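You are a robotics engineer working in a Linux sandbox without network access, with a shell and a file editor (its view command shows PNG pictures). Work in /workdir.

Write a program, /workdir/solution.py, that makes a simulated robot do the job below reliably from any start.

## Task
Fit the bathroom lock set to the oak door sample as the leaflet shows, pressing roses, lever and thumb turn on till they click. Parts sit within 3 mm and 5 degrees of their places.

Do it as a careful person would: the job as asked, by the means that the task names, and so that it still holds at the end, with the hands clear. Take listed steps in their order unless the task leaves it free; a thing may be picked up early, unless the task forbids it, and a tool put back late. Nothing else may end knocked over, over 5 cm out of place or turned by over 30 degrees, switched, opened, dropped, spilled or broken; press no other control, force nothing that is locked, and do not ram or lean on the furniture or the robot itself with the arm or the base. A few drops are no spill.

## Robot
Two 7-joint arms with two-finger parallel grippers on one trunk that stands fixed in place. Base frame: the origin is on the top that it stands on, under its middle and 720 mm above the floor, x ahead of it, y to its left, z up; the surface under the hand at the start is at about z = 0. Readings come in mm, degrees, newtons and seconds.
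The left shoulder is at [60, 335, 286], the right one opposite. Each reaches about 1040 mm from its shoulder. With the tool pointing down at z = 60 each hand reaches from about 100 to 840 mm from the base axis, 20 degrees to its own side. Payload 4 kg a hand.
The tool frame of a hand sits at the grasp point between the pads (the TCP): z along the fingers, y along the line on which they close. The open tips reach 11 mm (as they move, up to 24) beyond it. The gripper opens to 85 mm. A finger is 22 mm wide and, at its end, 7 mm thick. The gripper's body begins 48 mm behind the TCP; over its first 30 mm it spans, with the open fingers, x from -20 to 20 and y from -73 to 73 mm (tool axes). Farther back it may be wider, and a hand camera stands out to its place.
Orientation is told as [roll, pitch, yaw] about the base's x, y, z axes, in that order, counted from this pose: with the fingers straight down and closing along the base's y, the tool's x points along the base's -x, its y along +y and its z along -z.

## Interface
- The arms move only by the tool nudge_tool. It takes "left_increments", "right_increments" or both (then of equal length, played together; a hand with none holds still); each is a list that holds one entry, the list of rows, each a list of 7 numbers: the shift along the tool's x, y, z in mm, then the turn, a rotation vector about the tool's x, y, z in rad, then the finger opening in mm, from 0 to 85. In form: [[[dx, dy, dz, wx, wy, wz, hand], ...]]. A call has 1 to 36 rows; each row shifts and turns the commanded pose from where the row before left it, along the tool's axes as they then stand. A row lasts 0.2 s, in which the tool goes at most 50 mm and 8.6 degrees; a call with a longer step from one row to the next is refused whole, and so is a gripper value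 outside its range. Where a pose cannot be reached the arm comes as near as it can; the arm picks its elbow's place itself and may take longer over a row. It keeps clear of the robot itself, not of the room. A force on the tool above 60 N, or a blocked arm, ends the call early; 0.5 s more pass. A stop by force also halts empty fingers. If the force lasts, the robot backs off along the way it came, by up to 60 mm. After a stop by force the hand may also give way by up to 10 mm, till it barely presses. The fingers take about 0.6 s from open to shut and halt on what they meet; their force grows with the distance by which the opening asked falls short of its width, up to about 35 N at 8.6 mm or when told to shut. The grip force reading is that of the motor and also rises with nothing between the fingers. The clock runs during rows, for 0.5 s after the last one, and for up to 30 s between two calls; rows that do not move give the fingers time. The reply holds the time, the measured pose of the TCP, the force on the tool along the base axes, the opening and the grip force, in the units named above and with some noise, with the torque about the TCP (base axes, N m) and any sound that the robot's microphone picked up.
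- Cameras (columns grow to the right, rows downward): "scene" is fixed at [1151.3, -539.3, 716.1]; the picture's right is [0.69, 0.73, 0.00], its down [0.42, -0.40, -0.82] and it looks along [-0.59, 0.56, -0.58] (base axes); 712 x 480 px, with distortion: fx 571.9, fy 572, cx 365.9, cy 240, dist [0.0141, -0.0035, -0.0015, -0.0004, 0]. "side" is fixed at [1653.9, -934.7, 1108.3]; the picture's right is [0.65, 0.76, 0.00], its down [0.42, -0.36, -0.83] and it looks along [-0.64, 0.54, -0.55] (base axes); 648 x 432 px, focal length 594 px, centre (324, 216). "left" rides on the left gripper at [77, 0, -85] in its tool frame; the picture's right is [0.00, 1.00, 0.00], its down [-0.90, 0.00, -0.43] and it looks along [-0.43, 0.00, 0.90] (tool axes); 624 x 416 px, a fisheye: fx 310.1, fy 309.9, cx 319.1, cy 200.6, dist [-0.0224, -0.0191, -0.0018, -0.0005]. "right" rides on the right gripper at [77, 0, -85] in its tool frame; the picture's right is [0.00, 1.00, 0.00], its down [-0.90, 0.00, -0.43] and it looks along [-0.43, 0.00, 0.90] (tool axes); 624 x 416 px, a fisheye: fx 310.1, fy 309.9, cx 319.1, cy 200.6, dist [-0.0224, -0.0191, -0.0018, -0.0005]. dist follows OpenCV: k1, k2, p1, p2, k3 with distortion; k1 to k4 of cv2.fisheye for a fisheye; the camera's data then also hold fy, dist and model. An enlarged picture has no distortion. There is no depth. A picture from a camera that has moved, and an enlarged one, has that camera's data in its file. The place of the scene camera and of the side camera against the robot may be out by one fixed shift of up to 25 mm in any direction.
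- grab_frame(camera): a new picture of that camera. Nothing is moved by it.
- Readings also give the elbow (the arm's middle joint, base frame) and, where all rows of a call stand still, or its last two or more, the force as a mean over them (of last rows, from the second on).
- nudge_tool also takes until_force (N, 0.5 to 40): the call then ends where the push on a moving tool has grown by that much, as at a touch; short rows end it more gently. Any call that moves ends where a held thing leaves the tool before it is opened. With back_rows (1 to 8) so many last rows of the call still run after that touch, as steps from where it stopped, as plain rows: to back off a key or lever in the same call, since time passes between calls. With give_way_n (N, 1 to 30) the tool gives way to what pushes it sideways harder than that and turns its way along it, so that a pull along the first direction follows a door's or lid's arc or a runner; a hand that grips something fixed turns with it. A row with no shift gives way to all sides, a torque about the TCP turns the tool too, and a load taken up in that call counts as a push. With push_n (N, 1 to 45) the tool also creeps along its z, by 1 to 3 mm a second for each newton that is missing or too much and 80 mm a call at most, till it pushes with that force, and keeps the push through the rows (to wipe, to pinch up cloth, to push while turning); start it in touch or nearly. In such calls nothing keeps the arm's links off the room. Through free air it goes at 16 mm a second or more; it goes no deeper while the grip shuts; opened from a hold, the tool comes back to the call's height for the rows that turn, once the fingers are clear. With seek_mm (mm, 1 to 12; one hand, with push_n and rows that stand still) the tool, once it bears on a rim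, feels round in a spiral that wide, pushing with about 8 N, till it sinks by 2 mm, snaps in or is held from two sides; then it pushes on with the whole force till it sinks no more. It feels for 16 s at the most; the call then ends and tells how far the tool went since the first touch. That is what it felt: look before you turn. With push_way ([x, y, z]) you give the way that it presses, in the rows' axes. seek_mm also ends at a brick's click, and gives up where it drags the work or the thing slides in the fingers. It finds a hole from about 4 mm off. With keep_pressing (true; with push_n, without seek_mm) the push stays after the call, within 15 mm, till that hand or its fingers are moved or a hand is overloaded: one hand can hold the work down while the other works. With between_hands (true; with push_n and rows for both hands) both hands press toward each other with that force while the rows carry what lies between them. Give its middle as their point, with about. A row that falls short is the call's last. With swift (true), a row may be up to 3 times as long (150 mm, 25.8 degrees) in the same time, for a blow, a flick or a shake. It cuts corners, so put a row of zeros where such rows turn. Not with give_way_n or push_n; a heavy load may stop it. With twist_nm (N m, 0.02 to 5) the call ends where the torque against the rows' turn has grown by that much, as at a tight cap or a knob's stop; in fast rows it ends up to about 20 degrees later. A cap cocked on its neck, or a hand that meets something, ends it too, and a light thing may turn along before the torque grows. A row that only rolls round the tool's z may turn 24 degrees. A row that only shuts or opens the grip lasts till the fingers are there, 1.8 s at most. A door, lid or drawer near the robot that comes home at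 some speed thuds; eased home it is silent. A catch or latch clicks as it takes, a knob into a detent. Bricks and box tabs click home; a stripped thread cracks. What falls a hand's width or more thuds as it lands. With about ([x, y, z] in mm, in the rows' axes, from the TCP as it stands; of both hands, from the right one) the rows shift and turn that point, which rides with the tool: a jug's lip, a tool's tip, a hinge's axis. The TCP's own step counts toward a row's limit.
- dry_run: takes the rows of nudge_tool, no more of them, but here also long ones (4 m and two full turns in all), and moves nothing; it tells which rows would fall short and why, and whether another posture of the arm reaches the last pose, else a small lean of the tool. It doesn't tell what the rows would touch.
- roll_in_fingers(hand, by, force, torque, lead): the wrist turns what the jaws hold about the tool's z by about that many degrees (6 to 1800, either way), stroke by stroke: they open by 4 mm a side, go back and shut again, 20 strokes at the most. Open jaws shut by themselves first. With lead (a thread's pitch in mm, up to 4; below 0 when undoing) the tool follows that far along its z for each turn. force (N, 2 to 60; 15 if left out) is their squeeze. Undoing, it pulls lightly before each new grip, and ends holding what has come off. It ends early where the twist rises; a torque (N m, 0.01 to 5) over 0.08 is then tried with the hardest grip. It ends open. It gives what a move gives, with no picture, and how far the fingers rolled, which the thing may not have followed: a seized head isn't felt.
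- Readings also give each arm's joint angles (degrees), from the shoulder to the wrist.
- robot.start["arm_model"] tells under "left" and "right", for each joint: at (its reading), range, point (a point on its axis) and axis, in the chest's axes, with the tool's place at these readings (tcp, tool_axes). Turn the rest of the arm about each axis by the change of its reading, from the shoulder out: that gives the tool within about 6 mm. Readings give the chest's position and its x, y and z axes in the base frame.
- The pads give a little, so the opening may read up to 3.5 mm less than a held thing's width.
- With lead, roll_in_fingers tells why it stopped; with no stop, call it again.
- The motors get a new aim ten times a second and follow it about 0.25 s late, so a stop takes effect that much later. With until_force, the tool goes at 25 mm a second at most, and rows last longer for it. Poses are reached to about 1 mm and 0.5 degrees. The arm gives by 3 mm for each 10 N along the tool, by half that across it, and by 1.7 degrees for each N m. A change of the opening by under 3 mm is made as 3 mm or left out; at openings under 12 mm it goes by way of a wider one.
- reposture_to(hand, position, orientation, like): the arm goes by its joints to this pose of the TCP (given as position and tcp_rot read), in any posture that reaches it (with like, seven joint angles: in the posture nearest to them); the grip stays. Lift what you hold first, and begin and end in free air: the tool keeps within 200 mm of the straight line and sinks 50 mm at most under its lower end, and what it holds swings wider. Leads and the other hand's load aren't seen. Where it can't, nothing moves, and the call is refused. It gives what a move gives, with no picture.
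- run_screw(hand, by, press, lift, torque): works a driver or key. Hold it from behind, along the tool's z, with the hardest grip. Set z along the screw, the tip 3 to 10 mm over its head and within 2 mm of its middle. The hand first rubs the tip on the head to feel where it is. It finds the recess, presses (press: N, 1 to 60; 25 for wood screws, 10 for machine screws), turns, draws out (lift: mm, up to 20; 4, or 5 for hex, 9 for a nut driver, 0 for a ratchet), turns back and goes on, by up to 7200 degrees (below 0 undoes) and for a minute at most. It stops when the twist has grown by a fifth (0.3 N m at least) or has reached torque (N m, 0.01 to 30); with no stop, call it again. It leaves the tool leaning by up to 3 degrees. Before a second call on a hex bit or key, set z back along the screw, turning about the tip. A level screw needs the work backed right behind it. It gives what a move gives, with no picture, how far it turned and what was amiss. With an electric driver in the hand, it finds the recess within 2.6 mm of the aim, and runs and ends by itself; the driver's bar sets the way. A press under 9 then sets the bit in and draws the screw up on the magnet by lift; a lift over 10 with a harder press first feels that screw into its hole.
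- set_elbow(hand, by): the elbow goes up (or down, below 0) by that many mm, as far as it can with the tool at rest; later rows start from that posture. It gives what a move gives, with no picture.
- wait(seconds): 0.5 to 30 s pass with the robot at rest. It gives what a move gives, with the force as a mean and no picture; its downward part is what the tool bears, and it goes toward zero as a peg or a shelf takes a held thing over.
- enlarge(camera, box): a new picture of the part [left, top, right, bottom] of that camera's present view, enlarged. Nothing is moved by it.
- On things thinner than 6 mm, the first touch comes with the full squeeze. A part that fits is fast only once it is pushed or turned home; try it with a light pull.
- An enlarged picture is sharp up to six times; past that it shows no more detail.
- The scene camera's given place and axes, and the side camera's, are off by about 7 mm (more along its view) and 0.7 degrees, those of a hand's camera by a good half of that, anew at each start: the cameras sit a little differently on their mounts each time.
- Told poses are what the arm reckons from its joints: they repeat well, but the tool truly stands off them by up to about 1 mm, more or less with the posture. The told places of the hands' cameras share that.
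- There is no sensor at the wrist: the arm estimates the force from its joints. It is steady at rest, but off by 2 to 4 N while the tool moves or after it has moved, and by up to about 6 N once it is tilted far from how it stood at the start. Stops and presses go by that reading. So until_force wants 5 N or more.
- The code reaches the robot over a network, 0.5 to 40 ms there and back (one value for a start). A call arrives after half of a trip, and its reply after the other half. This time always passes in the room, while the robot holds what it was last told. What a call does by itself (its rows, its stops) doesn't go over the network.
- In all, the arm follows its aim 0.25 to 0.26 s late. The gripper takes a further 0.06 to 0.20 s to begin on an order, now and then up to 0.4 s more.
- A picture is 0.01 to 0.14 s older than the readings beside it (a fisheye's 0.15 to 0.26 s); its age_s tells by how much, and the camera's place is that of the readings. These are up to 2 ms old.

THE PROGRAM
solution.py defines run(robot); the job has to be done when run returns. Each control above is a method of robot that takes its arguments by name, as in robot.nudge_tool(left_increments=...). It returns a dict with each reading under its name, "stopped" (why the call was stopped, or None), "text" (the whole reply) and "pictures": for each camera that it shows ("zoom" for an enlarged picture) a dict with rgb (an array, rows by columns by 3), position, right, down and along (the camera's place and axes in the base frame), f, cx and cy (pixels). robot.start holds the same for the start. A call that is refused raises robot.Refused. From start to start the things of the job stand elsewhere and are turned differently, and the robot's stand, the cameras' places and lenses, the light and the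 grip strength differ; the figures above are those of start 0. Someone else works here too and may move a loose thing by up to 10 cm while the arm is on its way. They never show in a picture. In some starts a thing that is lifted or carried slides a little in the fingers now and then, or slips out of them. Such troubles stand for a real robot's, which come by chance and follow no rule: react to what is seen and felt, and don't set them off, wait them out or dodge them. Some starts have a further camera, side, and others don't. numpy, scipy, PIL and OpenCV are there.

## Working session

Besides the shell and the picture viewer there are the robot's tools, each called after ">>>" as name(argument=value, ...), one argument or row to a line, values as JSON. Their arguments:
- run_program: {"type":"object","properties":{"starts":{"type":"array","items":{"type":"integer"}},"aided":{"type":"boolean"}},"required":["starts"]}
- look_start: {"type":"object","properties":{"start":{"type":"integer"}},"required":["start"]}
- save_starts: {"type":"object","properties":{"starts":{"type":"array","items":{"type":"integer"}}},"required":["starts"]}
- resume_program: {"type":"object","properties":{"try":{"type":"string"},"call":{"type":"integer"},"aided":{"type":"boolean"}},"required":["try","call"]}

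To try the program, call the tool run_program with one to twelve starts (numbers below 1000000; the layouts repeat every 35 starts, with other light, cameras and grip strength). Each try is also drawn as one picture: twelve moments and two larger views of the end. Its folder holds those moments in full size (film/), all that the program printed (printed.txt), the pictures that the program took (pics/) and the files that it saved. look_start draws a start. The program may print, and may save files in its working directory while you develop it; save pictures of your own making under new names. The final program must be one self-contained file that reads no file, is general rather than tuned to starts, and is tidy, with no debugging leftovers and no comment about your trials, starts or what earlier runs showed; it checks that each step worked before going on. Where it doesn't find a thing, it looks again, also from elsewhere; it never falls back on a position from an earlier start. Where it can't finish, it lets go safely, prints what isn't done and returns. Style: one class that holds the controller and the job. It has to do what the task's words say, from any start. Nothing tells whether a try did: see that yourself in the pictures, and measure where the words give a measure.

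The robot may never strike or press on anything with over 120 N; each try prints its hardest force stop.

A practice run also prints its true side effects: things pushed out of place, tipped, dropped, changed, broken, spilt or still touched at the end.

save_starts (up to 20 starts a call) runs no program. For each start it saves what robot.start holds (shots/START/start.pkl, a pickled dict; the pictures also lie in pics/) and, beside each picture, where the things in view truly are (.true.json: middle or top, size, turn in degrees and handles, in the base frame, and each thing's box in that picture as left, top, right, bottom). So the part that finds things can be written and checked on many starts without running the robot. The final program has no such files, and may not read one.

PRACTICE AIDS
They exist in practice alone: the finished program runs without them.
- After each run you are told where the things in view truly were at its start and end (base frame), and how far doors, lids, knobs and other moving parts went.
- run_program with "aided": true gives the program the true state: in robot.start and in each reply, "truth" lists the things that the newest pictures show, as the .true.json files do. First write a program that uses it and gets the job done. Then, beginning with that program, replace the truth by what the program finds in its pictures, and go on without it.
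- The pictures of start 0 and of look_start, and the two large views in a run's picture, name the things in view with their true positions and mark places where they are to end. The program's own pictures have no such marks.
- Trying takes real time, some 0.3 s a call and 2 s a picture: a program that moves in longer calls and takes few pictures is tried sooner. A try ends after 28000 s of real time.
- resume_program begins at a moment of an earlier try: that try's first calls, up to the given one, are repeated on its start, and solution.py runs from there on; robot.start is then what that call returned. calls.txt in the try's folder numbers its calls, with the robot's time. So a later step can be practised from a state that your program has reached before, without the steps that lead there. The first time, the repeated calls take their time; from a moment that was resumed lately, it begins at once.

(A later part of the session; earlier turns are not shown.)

```bash
cd /workdir; cat src/45_grasps.py src/50_robot.py src/60_look.py
```

```text
# ---------------------------------------------------------------- grasps (tool poses in a part's axes)

Grasp = namedtuple('Grasp', 'pose width cost fits')


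def pinches(point, approach, closing, width, depth, tilts=(0,), cost=0.0, fit_tilt=-1):
    """Grasps both ways round and tilted about the closing line, with the fingers' lowest corner
    depth beyond the point. Those tilted by no more than fit_tilt may serve to fit the part."""
    found = []
    for way, tilt in product((1, -1), sorted({k * t for t in tilts for k in (1, -1)})):
        angle = np.radians(abs(tilt))
        beyond = (depth - 11 * np.sin(angle)) / np.cos(angle)
        m = frame(point, approach, way * closing) @ turn(Y, tilt) @ shift(z=beyond - tip_reach(width))
        found.append(Grasp(m, width, cost + abs(tilt) / 14, abs(tilt) <= fit_tilt))
    return found


def around(axis, vector, step):
    return [moved(turn(axis, a), vector) for a in range(0, 360, step)]


def tube_grasps():
    for y in (17, 20, 24):
        for g in pinches((0, y, 0), -Z, X, 20, 6.5, (0, 10, 20), (y - 17) / 5, 20):
            yield g._replace(cost=g.cost + 1.5 * (g.pose[1, 0] > 0))
    for y in (40, 60):
        yield from pinches((0, y, 0), -Z, X, 20, 7, (0, 15), y / 30) + pinches((0, y, 0), X, Z, 16, 6, (0, 15), y / 30)
        yield from pinches((0, y, 0), -Z, X, 20, 9.5, (30, 40), y / 30)
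    yield from pinches((0, 65, 0), -Y, X, 20, 8, (0, 20), 1)


def spindle_grasps(width, length):
    for closing in (X, Y):
        yield from pinches((0, 0, length - 7), -Z, closing, width, 6.5, (0, 12, 24), 0, 24)
    for z in (0.3, 0.45):
        yield from pinches((0, 0, z * length), Y, X, width, width / 2 - 1.6)


def rose_grasps():
    for closing in around(Z, X, 15)[:12]:
        yield from pinches((0, 0, 4.5), -Z, closing, 52, 3.2, (0, 10, 19), 0, 19)
        yield from pinches((0, 0, 4.5), -Z, closing, 52, 9, (28, 40), 1) + pinches((0, 0, 4.5), Z, closing, 52, 2.8)


def lever_grasps():
    yield from pinches((0, 8, 40.5), -Z, X, 18, 12.5, (0, 10), 0, 10)
    for y, approach in product((55, 70, 85, 100), around(Y, X, 15)):
        yield from pinches((0, y, 40.5), approach, np.cross(Y, approach), 18, 6, (0, 15, 30), (y - 55) / 25)


def thumb_turn_grasps():
    yield from pinches((0, 0, 26), -Z, X, 9, 6, (0, 10), 0, 10)
    for approach, depth in product(around(Y, X, 15), (4, 7)):
        yield from pinches((0, 0, 23), approach, Y, 36, depth, cost=(7 - depth) / 8)
    for approach, depth in product(around(Z, X, 15)[:12], (5, 8)):
        yield from pinches((0, 0, 6), approach, np.cross(Z, approach), 23, depth + 1, (0, 15, 30), 1 + (8 - depth) / 8)


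def hand_gap(tools, gap, solids):
    """For each tool pose, how far a hand with that finger gap keeps from the solids."""
    points = hand_skin(round(gap))
    coarse = 3.0 * (points[:, 2] < tip_reach(round(gap)) - 26)
    return np.concatenate([(clearance(solids, carried(some, points), 16) - coarse).min(1)
                           for some in np.array_split(tools, len(tools) // 100 + 1)])


@lru_cache
def grasps_of(name):
    """The part's grasps at which only the pads touch it."""
    model = shape_of(name)
    table = {'latch': tube_grasps(), 'bolt': tube_grasps(), 'thick spindle': spindle_grasps(8, 80),
             'thin spindle': spindle_grasps(6, 72), 'lever': lever_grasps(), 'thumb turn': thumb_turn_grasps()}
    return [g for g in table.get(name, rose_grasps())
            if distance(model.solids, moved(g.pose, hand_skin(g.width + 4))).min() > 1.2]


def spread_for(width, play):
    return min(width + 2 * play, OPEN)


def takeovers(name, grip, width):
    """The fitting grasps that a second hand can take while the first holds the part in that grip:
    each with its cost and with the symmetry that it goes by."""
    giver = placed(grip, fingers(round(width)) + fingers(round(width) + 14) + PALM)
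    found = []
    for symmetry, g in product(shape_of(name).symmetries, (g for g in grasps_of(name) if g.fits)):
        tool = symmetry @ g.pose
        if tool[:3, 2] @ grip[:3, 2] > 0.75:
            continue
        room = hand_gap(tool[None], g.width, giver)[0]
        if room > 2:
            way_in = np.array([tool @ shift(z=-back) for back in (0, 12, 30)])
            way_out = np.array([grip @ shift(z=-back) for back in (12, 30)])
            room = min(room, hand_gap(way_in, spread_for(g.width, 6), giver).min(),
                       hand_gap(way_out, width + 14, placed(tool, fingers(g.width) + PALM)).min())
        if room > 2:
            found.append((g.cost + 2 * ramp(room, 8, 2), symmetry, g))
    return sorted(found, key=lambda entry: entry[0])


def suits_fitting(name, grip):
    """Whether a grip, as it has turned out, is near enough to one that serves to fit the part."""
    round_part = name.endswith('rose')
    for g in grasps_of(name):
        tips = [m @ shift(z=tip_reach(g.width)) for m in (g.pose, grip)]
        if g.fits and norm((tips[0] - tips[1])[:3, 3]) < 6.5 and apart(*tips)[1] < 14 + 3 * round_part:
            return True
    return False


# ---------------------------------------------------------------- the controller and the job

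HANDS = ('left', 'right')
OTHER = dict(zip(HANDS, HANDS[::-1]))
CLUTTER, LIFT, LOOK_FROM, STANDOFF, HOVER, RELEASE = 45.0, 100.0, 100.0, 55.0, 10.0, 12.0
TOUCH = 7.0
SURVEY = np.array([(-280, -90, 10), (-260, 160, 10), (20, 190, 10), (20, -130, 10), (310, -110, 10), (330, 70, 10)])
BEHIND = box((-900, -190), (-900, 900), (-700, 1500))


class Setback(Exception):
    """A step did not work out."""


class LockFitter:
    def __init__(self, robot):
        self.robot, self.now = robot, robot.start
        self.random = np.random.default_rng(0)
        self.chains = {h: arm_chain(self.now['arm_model'][h], self.now['chest position']) for h in HANDS}
        self.cameras = {name: as_view(p, told_camera(p)) for name, p in self.now['pictures'].items()}
        self.mounts = {h: inv(self.tool(h)) @ self.cameras[h].camera for h in HANDS}
        self.fixes = {name: np.eye(4) for name in self.cameras}
        self.aims = {h: self.tool(h) for h in HANDS}
        self.openings = {h: OPEN for h in HANDS}
        self.loads = {h: None for h in HANDS}
        self.margin = 50.0
        self.sounds = []
        self.door = self.leaflet = None
        self.scene_agrees, self.surveys = False, 0
        self.parts, self.fitted, self.clicked = {}, [], {}

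    # ------------------------------------------------------------ readings

    def call(self, control, **arguments):
        reply = getattr(self.robot, control)(**arguments)
        if 'left_position' in reply:
            self.now = reply
        if reply.get('heard'):
            self.sounds.append(str(reply['heard']))
        return reply

    def tool(self, hand):
        axes = Rotation.from_euler('xyz', self.now[hand + '_tcp_rot'], degrees=True).as_matrix()
        return pose(self.now[hand + '_position'], axes) @ DOWN

    def joints(self, hand):
        return np.array(self.now[hand + '_joint angles'], float)

    def gap(self, hand):
        return self.now[hand + '_finger_gap']

    # ------------------------------------------------------------ what is in the way

    def furniture(self):
        leaflet = placed(self.door, [LEAFLET_ZONE]) if self.leaflet is None else placed(self.leaflet, LEAFLET.solids)
        return placed(self.door, FIXTURES + LADDER) + leaflet + MAST + [BEHIND]

    def things(self, *without):
        held = [load.name for load in self.loads.values() if load]
        return [s for name, m in self.parts.items() if name not in (*without, *held)
                for s in placed(m, shape_of(name).solids)]

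    def column(self, hand):
        shoulder = self.chains[hand].points[1]
        return [rod(shoulder * (1, 1, 0), shoulder + ARM_RADIUS * Z, ARM_RADIUS + 5)]

    def arm_solids(self, hand, q=None, bare=False):
        """An arm with its column, hand and load, as it stands or in the posture q."""
        tools, points, _ = forward(self.chains[hand], np.array([self.joints(hand) if q is None else q]))
        p, load = points[0], self.loads[hand]
        solids = placed(tools[0], fingers(round(self.gap(hand))) + PALM)
        solids += placed(tools[0] @ load.pose, shape_of(load.name).solids) if load and not bare else []
        for a, b in ((p[0] * (1, 1, 0), p[1]), (p[1], p[3]), (p[3], p[5]), (p[5], p[6])):
            end = ARM_RADIUS * unit(b - a)
            solids.append(rod(a - end, b + end, ARM_RADIUS, ARM_RADIUS - 5))
        return solids

    def arm_room(self, hand, q, other):
        """How far the links keep from the surroundings, the other arm and their own hand."""
        tools, points, _ = forward(self.chains[hand], q)
        centres = arm_balls(points)
        room = np.minimum(clearance(self.furniture() + other, centres, 130), centres[..., 2] - CLUTTER) - ARM_RADIUS
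        column = points[:, 1, None] * np.c_[np.ones((5, 2)), np.linspace(0.2, 1, 5)]
        own = np.concatenate([column, centres[:, :5]], 1)
        palm = carried(tools, [(0, 0, -30), (30, 0, -110), (0, 0, -190), (0, 0, -300)])
        return np.minimum(room.min(1), norm(own[:, :, None] - palm[:, None], axis=3).min((1, 2)) - 125)

    def hand_room(self, hand, tools, other):
        """How far the hand and its load keep from everything, loose things on the table included."""
        cover, load = hand_balls(round(self.gap(hand))), self.loads[hand]
        if load:
            cover = np.concatenate([cover, balls(placed(load.pose, shape_of(load.name).solids), 20)])
        centres = carried(tools, cover[:, :3])
        room = np.minimum(clearance(self.furniture() + self.things() + other, centres, 110), centres[..., 2] - CLUTTER)
        return (room - cover[:, 3]).min(1)

    def room(self, hand, q):
        other = self.arm_solids(OTHER[hand])
        tools = forward(self.chains[hand], q)[0]
        return np.c_[self.arm_room(hand, q, other), self.hand_room(hand, tools, other)]

    # ------------------------------------------------------------ moving

    def postures(self, hand, goals, other=None):
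        """The best posture for each tool pose, and its cost (infinite where there is none)."""
        chain, now = self.chains[hand], self.joints(hand)
        starts = seeds(chain, goals, now)
        q, reached = inverse(chain, np.repeat(goals, starts.shape[1], 0), starts.reshape(-1, 7))
        cost = np.full(len(q), np.inf)
        if reached.any():
            found = q[reached]
            room = self.arm_room(hand, found, self.arm_solids(OTHER[hand]) if other is None else other)
            effort = strain(chain, found) + np.abs(found - now).max(1) / 150 + ramp(room, 45, 15)
            cost[reached] = np.where(room > 15, effort, np.inf)
        pick = np.arange(len(goals)) * starts.shape[1] + cost.reshape(len(goals), -1).argmin(1)
        return q[pick], cost[pick]

    def route(self, hand, goal, margin, retreat):
        """Postures that lead to the goal along straight lines in joint space, or None. From tight
        ends the way has to gain room by retreat mm for each degree, until it has the margin."""
        chain, start = self.chains[hand], self.joints(hand)
        ends = np.array([start, goal])
        at_ends = self.room(hand, ends) - 4

        def free(q):
            needed = (at_ends + retreat * np.abs(q[:, None] - ends).max(2)[..., None]).min(1)
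            return (self.room(hand, q) >= np.minimum(needed, margin)).all(1)

        def linked(a, b):
            count = int(np.abs(b - a) @ (0.4, 0.4, 0.3, 0.35, 0.2, 0.2, 0.1)) + 2
            way = a + np.r_[1:count, 0.25, 0.5, count - 0.5, count - 0.25][:, None] / count * (b - a)
            return free(way[::4]).all() and free(way).all()

        if linked(start, goal):
            return [goal]
        from_start, to_goal = [], []
        for spread in (8, 16, 28, 45):
            vias = start + self.random.uniform(0, 1, (200, 1)) * (goal - start) + self.random.normal(0, spread, (200, 7))
            vias = vias[(limit_room(chain, vias).min(1) > 8) & (strain(chain, vias) < 6)]
            vias = vias[free(vias)] if len(vias) else vias
            for via in sorted(vias, key=lambda v: norm(v - ends, axis=1).sum())[:30]:
                first, second = linked(start, via), linked(via, goal)
                if first and second:
                    return [via, goal]
                from_start += [via] * bool(first)
                to_goal += [via] * bool(second)
            for a, b in sorted(product(from_start, to_goal), key=lambda pair: norm(pair[0] - pair[1]))[:25]:
                if linked(a, b):
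                    return [a, b, goal]
        return None

    def swing(self, hand, q, goal=None):
        """Goes straight in joint space, in as many pieces as the robot's own limits for that ask."""
        way = np.linspace(self.joints(hand), q, 21)
        tools = forward(self.chains[hand], way)[0]
        track = tools[:, :3, 3]
        if min(track[[0, -1], 2]) - track[:, 2].min() > 35 or norm(track - np.linspace(track[0], track[-1], 21), axis=1).max() > 150:
            self.swing(hand, way[10])
            return self.swing(hand, q, goal)
        goal = tools[-1] if goal is None else goal
        try:
            reply = self.call('reposture_to', hand=hand, position=goal[:3, 3].tolist(), like=q.tolist(),
                              orientation=euler_angles(goal @ DOWN))
        except self.robot.Refused as refusal:
            raise Setback(f'the {hand} arm may not go there: {refusal}')
        self.aims[hand] = goal
        self.arrive(hand, reply)

    def arrive(self, hand, reply):
        """Checks a move through free air, and keeps the reckoned commanded pose true."""
        off = untwist(inv(self.aims[hand]) @ self.tool(hand))
        close = not reply['stopped'] and norm(off[:3]) < 2.5 and norm(off[3:]) < 1.5
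        self.aims[hand] = self.aims[hand] @ twist(0.3 * off) if close else self.tool(hand)
        if reply['stopped'] or norm(off[:3]) > 25 or norm(off[3:]) > 6:
            raise Setback(f"the {hand} hand did not arrive: {reply['stopped'] or 'it fell short'}")
        return close

    def travel(self, hand, q, goal=None):
        way = self.route(hand, q, self.margin, 0.5) or self.route(hand, q, 12, 0.1)
        if way is None:
            raise Setback(f'the {hand} arm finds no free way')
        for via in way[:-1]:
            self.swing(hand, via)
        self.swing(hand, q, goal)

    def rows(self, hand, goals, step=45.0, **options):
        """One nudge_tool call that runs straight from goal to goal."""
        poses = [self.aims[hand]]
        for goal in goals:
            poses += between(poses[-1], goal, max(step, norm(goal[:3, 3] - poses[-1][:3, 3]) * len(goals) / 34))
        steps = [untwist(inv(a) @ b) for a, b in zip(poses, poses[1:])]
        table = [[*s[:3].tolist(), *np.radians(s[3:]).tolist(), float(self.openings[hand])] for s in steps]
        self.aims[hand] = poses[-1]
        return self.call('nudge_tool', **{hand + '_increments': [table]}, **options)

    def move(self, hand, *goals, step=40.0):
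        if not self.arrive(hand, self.rows(hand, goals, step)):
            self.arrive(hand, self.rows(hand, goals[-1:], step))

    def feel(self, hand, goal, force, step=4.0):
        """Moves until the push has grown by the force, and tells whether it did."""
        start = self.aims[hand]
        touched = bool(self.rows(hand, [goal], step, until_force=force)['stopped'])
        if touched:
            way = goal[:3, 3] - start[:3, 3]
            share = (self.tool(hand) - start)[:3, 3] @ way / (way @ way)
            self.aims[hand] = pose(share * way) @ start @ twist(np.r_[0, 0, 0, share * untwist(inv(start) @ goal)[3:]])
        return touched

    def jaws(self, hand, opening):
        self.openings[hand] = min(opening, OPEN)
        self.rows(hand, [self.aims[hand]])
        return self.gap(hand)

    def rest_posture(self, hand):
        """Folded back over its own shoulder, or as near to that as the surroundings allow."""
        q = np.tile([0.0, -20, 0, 104, 0, 96, np.clip(self.joints(hand)[6], -90, 90)], (5, 1))
        q[:, 0] = np.arange(0, 50, 10) * (1 if hand == 'left' else -1)
        room = np.minimum(self.arm_room(hand, q, []), self.hand_room(hand, forward(self.chains[hand], q)[0], []))
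        return q[np.minimum(room, 35).argmax()]

    def rest(self, hand):
        q = self.rest_posture(hand)
        if np.abs(q - self.joints(hand))[:6].max() > 12:
            self.travel(hand, q)

    # ------------------------------------------------------------ looking

    def camera_pose(self, camera):
        told = self.tool(camera) @ self.mounts[camera] if camera in HANDS else self.cameras[camera].camera
        return told @ self.fixes[camera]

    def photo(self, camera, point, radius):
        """An enlarged picture of a ball round the point, or None if that is out of view."""
        whole = self.cameras[camera]
        local = moved(inv(self.camera_pose(camera)), point)
        middle, size = pixels(whole, local), np.array(whole.rgb.shape[1::-1])
        if local[2] < 20 or not within(whole, middle, -40):
            return None
        half = max(whole.f * np.arctan(radius / norm(local)), 45)
        low, high = np.clip(middle - half, 0, size - 60), np.clip(middle + half, 60, size)
        if camera in HANDS:
            self.call('wait', seconds=0.5)
        picture = self.call('enlarge', camera=camera, box=[int(v) for v in (*low, *high)])['pictures']['zoom']
        view = as_view(picture, told_camera(picture) @ self.fixes[camera])
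        view.name, view.slack = camera, 0.4 if camera in HANDS else 2.5
        view.screens = [s for h in HANDS for s in
                        (placed(self.tool(h), fingers(round(self.gap(h)))) + self.column(h) if h == camera else self.arm_solids(h, bare=True))]
        return view

    def viewpoint(self, hand, point, distances, leans, earlier=(), roll=0, without=()):
        """Cost, posture and tool pose for a clear look at the point, from another side than the earlier ones."""
        sights = [moved(turn(Z, a + 7 * lean) @ turn(Y, lean), -Z) for lean in leans for a in range(0, 360, 45 if lean else 360)]
        eyes = np.array([point - d * s for s in sights for d in distances])
        ring = point + 22 * np.array([X, -X, Y, -Y, 0.3 * Z])
        blockers = self.furniture() + self.things(*without) + self.arm_solids(OTHER[hand])
        ring = ring[distance(blockers, ring) > 1]
        blind = np.array([hidden(blockers, ring, eye).sum() for eye in eyes], float)
        for view in earlier:
            blind += 6 * ramp(unit(point - eyes) @ unit(point - view.camera[:3, 3]), np.cos(0.7), np.cos(0.35))
        to_tool = inv(self.mounts[hand] @ self.fixes[hand] @ turn(X, 11))
        tools = np.array([frame(eye, point - eye, X + 0.1 * Y) @ turn(Z, a) @ to_tool for eye in eyes for a in range(0, 360, 45)])
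        cost = np.repeat(blind, 8)
        for view in earlier:
            seen = tools @ self.mounts[hand]
            cost += roll * np.clip(seen[:, :3, 0] @ view.camera[:3, 0], 0.3, 1)
        room = self.hand_room(hand, tools, self.arm_solids(OTHER[hand]))
        usable = np.flatnonzero(room > self.margin)
        if not len(usable):
            return np.inf, None, None
        q, effort = self.postures(hand, tools[usable])
        best = (effort + cost[usable]).argmin()
        return effort[best] + cost[usable[best]], q[best], tools[usable[best]]

    def look(self, hand, point, radius, distances, leans, **wishes):
        cost, q, tool = self.viewpoint(hand, point, distances, leans, **wishes)
        if not np.isfinite(cost):
            raise Setback(f'the {hand} hand finds no place to look from')
        self.travel(hand, q, tool)
        return self.photo(hand, point, radius)

    def find_door(self):
        """Finds the door sample roughly from afar, and confirms it with a hand's camera."""
        views = list(self.cameras.values())
        for hand in ('right', 'left', 'right'):
            self.door = find_station(views)
            self.parts = {name: self.door @ m for name, m in SPINDLE_RACK.items()}
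            view = self.look(hand, moved(self.door, (0, 40, 40)), 380, (400, 450), (0, 20, 35))
            door, match = fit_pose(STATION, [view], find_station([view], self.door), (9, 9, 4, 0.5, 0.5, 2), (12, 6, 3, 2))
            if match > 0.3:
                self.door = door
                return view
            self.rest(hand)
            pictures = {name: self.call('grab_frame', camera=name)['pictures'][name] for name in self.cameras}
            views = [view] + [as_view(p, told_camera(p)) for p in pictures.values()]
        raise Setback('the door sample is nowhere to be seen')

    def calibrate(self, hand, views):
        """Finds how the hand's camera really sits, from looks at the door with the wrist turned."""
        self.rest(OTHER[hand])
        own = []
        for leans in ((0, 15), (40,), (30, 45), (20, 40)):
            own.append(self.look(hand, moved(self.door, (0, 50, 55)), 135, (250, 290), leans, earlier=own, roll=4))
        views += own
        door = shift(*self.door[:2, 3]) @ turn(Z, heading_of(self.door))

        def place(x, view):
            return inv(view.camera @ twist(x[6:12] if view.name == 'left' else x[12:])) @ door @ twist(x[:6])

        x, match = fit(STATION, views, place, [6, 6, 0.7, 0.1, 0.1, 1.5] + 2 * [4, 4, 4, 0.5, 0.5, 0.5], (10, 6, 3, 1.5, 1, 0.7))
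        if match < 0.25:
            raise Setback(f'the {hand} camera does not agree with itself')
        self.door = door @ twist(x[:6])
        for name, fix in zip(HANDS, (twist(x[6:12]), twist(x[12:]))):
            self.fixes[name] = self.fixes[name] @ fix
            for view in views:
                view.camera = view.camera @ fix if view.name == name else view.camera
        return match
```

```bash
cd /workdir; cat src/65_parts.py src/70_handle.py
```

```text
    def get_bearings(self):
        """Finds the door sample, how the cameras sit, the leaflet's stand and the parts."""
        views = [self.find_door()]
        for hand, margin in (('right', 30), ('left', 22)):
            self.margin = margin
            self.calibrate(hand, views)
        self.parts = {name: self.door @ m for name, m in SPINDLE_RACK.items()}
        self.rest('left')
        scene = self.photo('scene', moved(self.door, (80, 60, 40)), 560)
        x, match = fit(STATION, [scene], lambda x, v: inv(v.camera @ twist(x)) @ self.door,
                       (18, 18, 18, 0.7, 0.7, 0.7), (40, 25, 12, 6, 3, 2))
        self.fixes['scene'], scene.camera = twist(x), scene.camera @ twist(x)
        self.scene_agrees = match > 0.33
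        leaflet, match = find_leaflet(views[:1] + [scene] * self.scene_agrees, self.door)
        self.leaflet = leaflet if match > 0.22 else None
        self.survey(next(iter(SEATS)))

    def read(self, view):
        return read_metal(view, self.door, self.furniture())

    def nearest_hand(self, point):
        return min(HANDS, key=lambda hand: norm(point - self.chains[hand].points[1]))

    def survey(self, wanted):
        """Looks over the whole worktop for the loose parts."""
        spots = moved(self.door, SURVEY + self.random.normal(0, (25, 25, 0), np.shape(SURVEY)) * (self.surveys > 0))
        leans = ((0, 15, 30, 42), (30, 42), (20, 50))[self.surveys % 3]
        self.surveys += 1
        views = []
        for hand in HANDS:
            self.rest(OTHER[hand])
            for spot in spots:
                if self.nearest_hand(spot) == hand:
                    with suppress(Setback):
                        views.append(self.read(self.look(hand, spot, 240, (380, 430), leans)))
        if self.scene_agrees:
            self.rest(HANDS[-1])
            views.append(self.read(self.photo('scene', moved(self.door, (20, 0, 20)), 520)))
        loose = [n for n in SEATS if n not in self.fitted and not (n in SPINDLE_RACK and n in self.parts)]
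        known = {n: m for n, m in self.parts.items() if n not in loose}
        self.parts = {**known, **identify(loose, known, views, self.door, self.furniture(), self.random, self.surveys > 1)}
        if wanted not in self.parts:
            raise Setback('it is nowhere to be seen')

    def close_views(self, point, radius, without=(), hand=None):
        """Two looks at the point from different sides."""
        first = hand or self.nearest_hand(point)
        for hand in (first, OTHER[first]):
            views = []
            with suppress(Setback):
                self.rest(OTHER[hand])
                for leans in ((0, 15, 30, 45), (30, 45)):
                    views.append(self.read(self.look(hand, point, radius, (230, 280), leans, earlier=views, without=without)))
                return views
        raise Setback('neither hand can get a look at it')

    def locate(self, name):
        """Finds from close by exactly how a loose part lies."""
        model, guess = shape_of(name), self.parts[name]
        middle = moved(guess, model.middle)
        views = self.close_views(middle, model.radius + 40, [name])
        found = [settle(model, views, guess, self.furniture())]
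        if name not in SPINDLE_RACK or found[0][0] < SURE:
            spots = middle * (1, 1, 0) + floor_at(self.door, middle) * Z + self.random.normal(0, (12, 12, 0), (50, 3))
            lean = 180 if guess[2, 2] < 0.85 else model.lean
            found.append(search(model, views, spots, self.random, self.furniture(), lean))
        score, self.parts[name] = max(found, key=lambda entry: entry[0])
        if score < (0.3 if name in SPINDLE_RACK else SURE):
            del self.parts[name]
            raise Setback('it is no longer where it was')

    def examine(self, name):
        """Looks at the part's seat, and tells whether the part is in it or on the way in."""
        model, seat = shape_of(name), self.door @ SEATS[name]
        point = moved(seat, -6 * Y if name in TUBES else model.middle * (0, 0.4, 0))
        point[2] = point[2] if name in TUBES else ROSE_TOP + 8
        views = self.close_views(point, 85, [name], min(HANDS, key=lambda h: norm(self.tool(h)[:3, 3] - point)))
        screens = self.furniture() + [s for n in self.fitted for s in placed(self.parts[n], shape_of(n).solids)]
        found = [fit_pose(model, views, seat @ pose(-short * model.way), (2, 2, 2, 2, 2, 3), (2.5, 1.2, 0.7), screens)
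                 for short in np.arange(0, min(model.depth, 50), 4)]
        part, match = max(found, key=lambda entry: entry[1])
        if match < 0.27:
            self.parts.pop(name, None)
            return False
        self.parts[name] = part
        return True

    # ------------------------------------------------------------ choosing how to hold a part

    def resting(self, hand):
        return self.arm_solids(hand, self.rest_posture(hand))

    def ways_in(self, hand, *stages):
        """Posture and cost for tool poses from which the arm can go straight on through the later stages."""
        other = self.resting(OTHER[hand])
        first, cost = self.postures(hand, stages[0], other)
        q = first
        for start, goal in zip(stages, stages[1:]):
            q, good = follow(self.chains[hand], q, start, goal)
            cost = np.where(good & (self.arm_room(hand, q, other) > 10), cost, np.inf)
        return first, cost + 0.5 * strain(self.chains[hand], q)

    def seatings(self, hand, name, grips, width):
        """For each grip: the posture above the seat from which the part can be fitted, and its cost."""
        model, seat = shape_of(name), self.door @ SEATS[name]
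        shorts = np.array([self.let_go_at(name, grip, width) for grip in grips])
        ends = np.array([seat @ pose(-max(short, 4) * model.way) @ grip for grip, short in zip(grips, shorts)])
        hovers = seat @ pose(-(model.depth + HOVER) * model.way) @ grips
        obstacles = self.furniture() + self.things(name)
        room = np.min([hand_gap(tools, gap, obstacles) for tools, gap in (
            (ends, width), (ends, width + RELEASE), ((ends + hovers) / 2, width), (hovers, width))], 0)
        q, cost = self.ways_in(hand, shift(z=STANDOFF) @ hovers, hovers, ends)
        return q, np.where((room > 1) & (shorts < 42), cost + ramp(room, 4, 1), np.inf)

    @staticmethod
    def let_go_at(name, grip, width):
        """How far short of its seat a part is when the fingers have to let it go."""
        if name not in TUBES:
            return 0.0
        points = moved(grip, hand_skin(round(width)))
        return points[points[:, 2] < DOOR_TOP - MORTISE_Z + 5, 1].max(initial=0) + 4

    def plan_pick(self, name, to_fit=True):
        """The hand, posture, symmetry, grasp and opening with which the part is best picked up."""
        model, part, grasps = shape_of(name), self.parts[name], grasps_of(name)
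        obstacles = self.furniture() + self.things(name) + [TABLE]
        options = [SimpleNamespace(symmetry=s, grasp=g, tool=part @ s @ g.pose, cost=g.cost + 0.3 * (k > 0))
                   for (k, s), g in product(enumerate(model.symmetries), grasps)]
        free = []
        for width in {g.width for g in grasps}:
            group = [o for o in options if o.grasp.width == width and o.tool[2, 2] < -0.68]
            tools = np.reshape([o.tool for o in group], (-1, 4, 4))
            for play in (9, 4.5) if group else ():
                opening = spread_for(width, play)
                room = np.min([hand_gap(tools @ shift(z=-back), gap, obstacles) for back, gap in (
                    (0, width), (0, opening), (20, opening), (50, opening))], 0)
                beside = hand_gap(tools @ shift(z=-4), opening, obstacles[:-1])
                free += [SimpleNamespace(**{**vars(o), 'opening': opening, 'cost': o.cost + 2 * ramp(b, 8, 1) + (play < 9)
                                            + 3 * (1 + o.tool[2, 2])}) for o, r, b in zip(group, room, beside) if r > 1.2]
        if not free:
            return None
        fitting = [g for g in grasps if g.fits]
        seat_costs = {h: self.seatings(h, name, np.array([g.pose for g in fitting]), fitting[0].width)[1] + 0.0
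                      if to_fit else np.zeros(len(fitting)) for h in HANDS}
        plans = []
        for hand in HANDS:
            tools = np.array([o.tool for o in free])
            near = np.flatnonzero(norm(moved_by_each(tools, -310 * Z) - self.chains[hand].points[1], axis=1) < 740)
            some = sorted(near, key=lambda k: free[k].cost + 3 * (not free[k].grasp.fits))[:120]
            if some:
                q, cost = self.ways_in(hand, tools[some] @ shift(z=-LOOK_FROM), tools[some], shift(z=LIFT) @ tools[some])
                plans += [SimpleNamespace(**{**vars(free[k]), 'hand': hand, 'q': posture, 'cost': free[k].cost + c})
                          for k, posture, c in zip(some, q, cost) if np.isfinite(c)]
        for plan in plans:
            direct = min([c for g, c in zip(fitting, seat_costs[plan.hand]) if g is plan.grasp], default=np.inf)
            plan.total = plan.cost + to_fit * min(direct, 25)
        for plan in sorted(plans, key=lambda p: p.cost)[:24 * to_fit]:
            if plan.cost + 6 < min(p.total for p in plans):
                for cost, _, g in takeovers(name, plan.grasp.pose, plan.grasp.width):
                    later = min(c for other, c in zip(fitting, seat_costs[OTHER[plan.hand]]) if other is g)
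                    plan.total = min(plan.total, plan.cost + 6 + cost + later)
        return min(plans, key=lambda plan: plan.total, default=None)

    def meet(self, hand, relatives, costs, retreat=False):
        """Brings the hand into the open so that the other can take one of the poses relative to it,
        and the other hand to there or, for a handover, to LOOK_FROM before it. Tells which pose."""
        other, count = OTHER[hand], 200
        picks = self.random.integers(len(relatives), size=count)
        tools = []
        for relative in relatives[picks]:
            across = Z - relative[:3, 2] + relative[:3, 3] / 300
            midway = frame(relative[:3, 3] / 2, Z + relative[:3, 2] + 0.1 * unit(np.cross(across, X + 0.1 * Y)), across)
            place = self.random.uniform((330, -170, 220), (540, 130, 340))
            swivel = twist(np.r_[0, 0, 0, self.random.normal(0, (12, 14, 28))])
            tools.append(frame(place, -Z, -Y if hand == 'left' else Y) @ swivel @ inv(midway))
        tools = np.array(tools)
        partners = tools @ relatives[picks]
        back = shift(z=-LOOK_FROM * retreat)
        q, cost = self.ways_in(hand, tools, tools @ back)
        others_q, others_cost = self.ways_in(other, partners @ back, partners)
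        room = np.minimum(self.hand_room(hand, tools, []), self.hand_room(other, partners @ back, []))
        cost = np.where(room > 30, cost + others_cost + np.array(costs)[picks], np.inf)
        for k in np.argsort(cost)[:30]:
            if np.isfinite(cost[k]) and self.arm_room(other, others_q[k:k + 1], self.arm_solids(hand, q[k]))[0] > 30:
                self.rest(other)
                self.travel(hand, q[k], tools[k])
                self.travel(other, others_q[k], partners[k] @ back)
                return picks[k]
        raise Setback('the hands find no place to meet')

    # ------------------------------------------------------------ holding

    def load_pose(self, hand):
        return self.tool(hand) @ self.loads[hand].pose

    def holds(self, hand, width):
        return max(width - 5, 2) < self.gap(hand) < width + 3.5

    def grip(self, hand, name, part, width):
        """Shuts the fingers on a part that is in the given pose."""
        self.jaws(hand, 0)
        if not self.holds(hand, width):
            self.jaws(hand, spread_for(max(self.gap(hand), width), 5))
            raise Setback('the fingers did not get it')
        self.loads[hand] = SimpleNamespace(name=name, pose=inv(self.tool(hand)) @ part, width=width, lean=self.tool(hand), turned=False)

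    def let_go(self, hand, opening=None):
        load = self.loads[hand]
        self.parts[load.name], self.loads[hand] = self.load_pose(hand), None
        self.jaws(hand, opening or load.width + RELEASE)

    def withdraw(self, hand, way):
        """Goes back into free air from wherever the hand has got to."""
        goal = pose(way) @ self.tool(hand)
        reply = self.rows(hand, [goal], 20)
        self.aims[hand] = self.tool(hand)
        if reply['stopped']:
            raise Setback(f"the {hand} hand was stopped: {reply['stopped']}")

    def check_load(self, hand, views=None):
        """Sees how the part lies in the fingers now."""
        load, model = self.loads[hand], shape_of(self.loads[hand].name)
        if not self.holds(hand, load.width):
            raise Setback('it has slipped in the fingers')
        views = views or [self.photo(hand, moved(self.load_pose(hand), model.middle), model.radius + 15)]
        tool, pads = self.tool(hand), shift(z=tip_reach(load.width) - 6)
        best = -1.0, None
        for slide, swing in product((0, 5), (0, -10, 10, -22, 22)):
            start = shift(z=slide) @ turn(Y, swing) @ inv(pads) @ load.pose
            x, match = fit(model, views, lambda x, v: inv(v.camera) @ tool @ pads @ twist(x) @ start,
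                           (4, 1.5, 4, 4, 7, 4), (4, 2, 1, 0.6))
            best = max(best, (match - 0.01 * (slide > 0 or swing != 0), pads @ twist(x) @ start), key=lambda found: found[0])
        if best[0] < 0.2:
            raise Setback('it does not show in the fingers')
        load.pose = best[1]
        return best[0]

    def pick(self, name, plan):
        hand, model = plan.hand, shape_of(name)
        self.rest(OTHER[hand])
        self.travel(hand, plan.q, plan.tool @ shift(z=-LOOK_FROM))
        view = self.read(self.photo(hand, moved(self.parts[name], model.middle), model.radius + 25))
        part, match = fit_pose(model, [view], self.parts[name], (1.2, 1.2, 1.2, 1.5, 1.5, 1.5), (3, 1.5, 0.8), self.furniture())
        if match < 0.2:
            raise Setback('it is not where it was')
        tool = pose((part - self.parts[name])[:3] @ np.r_[model.middle, 1] * (1, 1, 0.5)) @ plan.tool
        self.jaws(hand, plan.opening)
        try:
            self.move(hand, tool @ shift(z=-35))
            if self.feel(hand, tool, TOUCH):
                if apart(self.tool(hand), tool)[0] > 3.5:
                    raise Setback('the fingers met something on the way to it')
                self.withdraw(hand, 1.3 * Z)
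            self.grip(hand, name, part @ plan.symmetry, plan.grasp.width)
        except Setback:
            self.withdraw(hand, -LOOK_FROM * tool[:3, 2])
            raise
        self.move(hand, *(shift(z=z) @ self.aims[hand] for z in (4, 12, LIFT)), step=20)
        self.check_load(hand)

    def hand_over(self, giver, options):
        taker, load = OTHER[giver], self.loads[giver]
        model = shape_of(load.name)
        self.jaws(taker, spread_for(options[0][2].width, 12))
        choice = self.meet(giver, np.array([load.pose @ s @ g.pose for _, s, g in options]), [o[0] for o in options], True)
        _, symmetry, grasp = options[choice]
        focus = moved(self.load_pose(giver), model.middle)
        views = [self.photo(hand, focus, model.radius + 15) for hand in (giver, taker)]
        views[1].slack = 1.5
        self.check_load(giver, views)
        part = fit_pose(model, views[1:], self.load_pose(giver), (1.5, 1.5, 1.5, 0.5, 0.5, 0.5), (2, 1, 0.6))[0]
        tool = part @ symmetry @ grasp.pose
        self.jaws(taker, spread_for(grasp.width, 6))
        try:
            self.move(taker, tool @ shift(z=-LOOK_FROM + 20), tool @ shift(z=-40))
            if self.feel(taker, tool, TOUCH) and apart(self.tool(taker), tool)[0] > 3:
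                raise Setback('the second hand met something')
            self.grip(taker, load.name, part @ symmetry, grasp.width)
        except Setback:
            self.withdraw(taker, -LOOK_FROM * tool[:3, 2])
            raise
        self.let_go(giver, load.width + 14)
        self.loads[taker].lean = DOWN
        self.withdraw(giver, -LOOK_FROM * self.tool(giver)[:3, 2])
        views = [self.photo(hand, focus, model.radius + 15) for hand in (taker, giver)]
        views[1].slack = 1.5
        self.check_load(taker, views)

    def find_lugs(self, hand):
        """Shows a rose's underside to the other hand's camera, to see how its lugs are turned."""
        other, load, rose = OTHER[hand], self.loads[hand], SHAPES['rose']
        to_tool = inv(self.mounts[other] @ self.fixes[other] @ turn(X, 8))
        centre = load.pose[:3, 3]
        sights = [unit(k * X - 0.8 * load.pose[:3, 2]) for k in (1, -1)]
        relatives = [frame(centre + 215 * s, -s, Y) @ turn(Z, a) @ to_tool for s in sights for a in range(0, 360, 45)]
        self.meet(hand, np.array(relatives), np.zeros(len(relatives)))
        self.check_load(hand)
        view = self.photo(other, self.load_pose(hand)[:3, 3], 40)
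        part = fit_pose(rose, [view], self.load_pose(hand), (2.5, 2.5, 2.5, 1.5, 1.5, 0.01))[0]
        view.slack = 0.15
        found = [(match, angle + x[0]) for angle in range(0, 180, 5) for x, match in [
            fit(rose.lugs, [view], lambda x, v: inv(v.camera) @ part @ turn(Z, angle + x[0]), [3], (1.2, 0.7, 0.5))]]
        match, angle = max(found)
        rival = max(m for m, a in found if abs((a - angle + 90) % 180 - 90) > 25)
        if match < 1.3 * rival:
            raise Setback('its lugs do not show')
        load.pose, load.turned = load.pose @ turn(Z, angle), True

    def put_down(self, hand):
        """Lays what the hand holds on a free part of the table."""
        load, model = self.loads[hand], shape_of(self.loads[hand].name)
        spots = moved(self.door, ground((-300, 300), (-300, -130), 0, 30).reshape(-1, 3))
        columns = [s for h in HANDS for s in self.column(h)]
        room = distance(self.furniture() + self.things() + columns, spots + 10 * Z) - model.radius
        spots = spots[np.argsort(norm(spots - (400, 0, 0), axis=1) - 6 * np.minimum(room, 60))[:8]]
        tools = []
        for spot, heading in product(spots, range(0, 360, 45)):
            tool = turn(Z, heading) @ pose(axes=load.lean[:3, :3])
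            lowest = min(moved(tool @ load.pose, model.points)[:, 2].min(), moved(tool, hand_skin(round(load.width)))[:, 2].min())
            tools.append(pose(spot - moved(tool @ load.pose, model.middle) * (1, 1, 0) - lowest * Z) @ tool)
        tools = np.array(tools)
        q, cost = self.ways_in(hand, shift(z=LIFT) @ tools, tools)
        cost[hand_gap(tools, load.width + RELEASE, self.furniture() + self.things() + columns) < 8] = np.inf
        best = cost.argmin()
        if not np.isfinite(cost[best]):
            raise Setback('there is no place to lay it down')
        self.rest(OTHER[hand])
        self.travel(hand, q[best], shift(z=LIFT) @ tools[best])
        self.move(hand, shift(z=25) @ tools[best])
        self.feel(hand, shift(z=-3) @ tools[best], TOUCH)
        self.let_go(hand)
        self.withdraw(hand, LIFT * Z)
```

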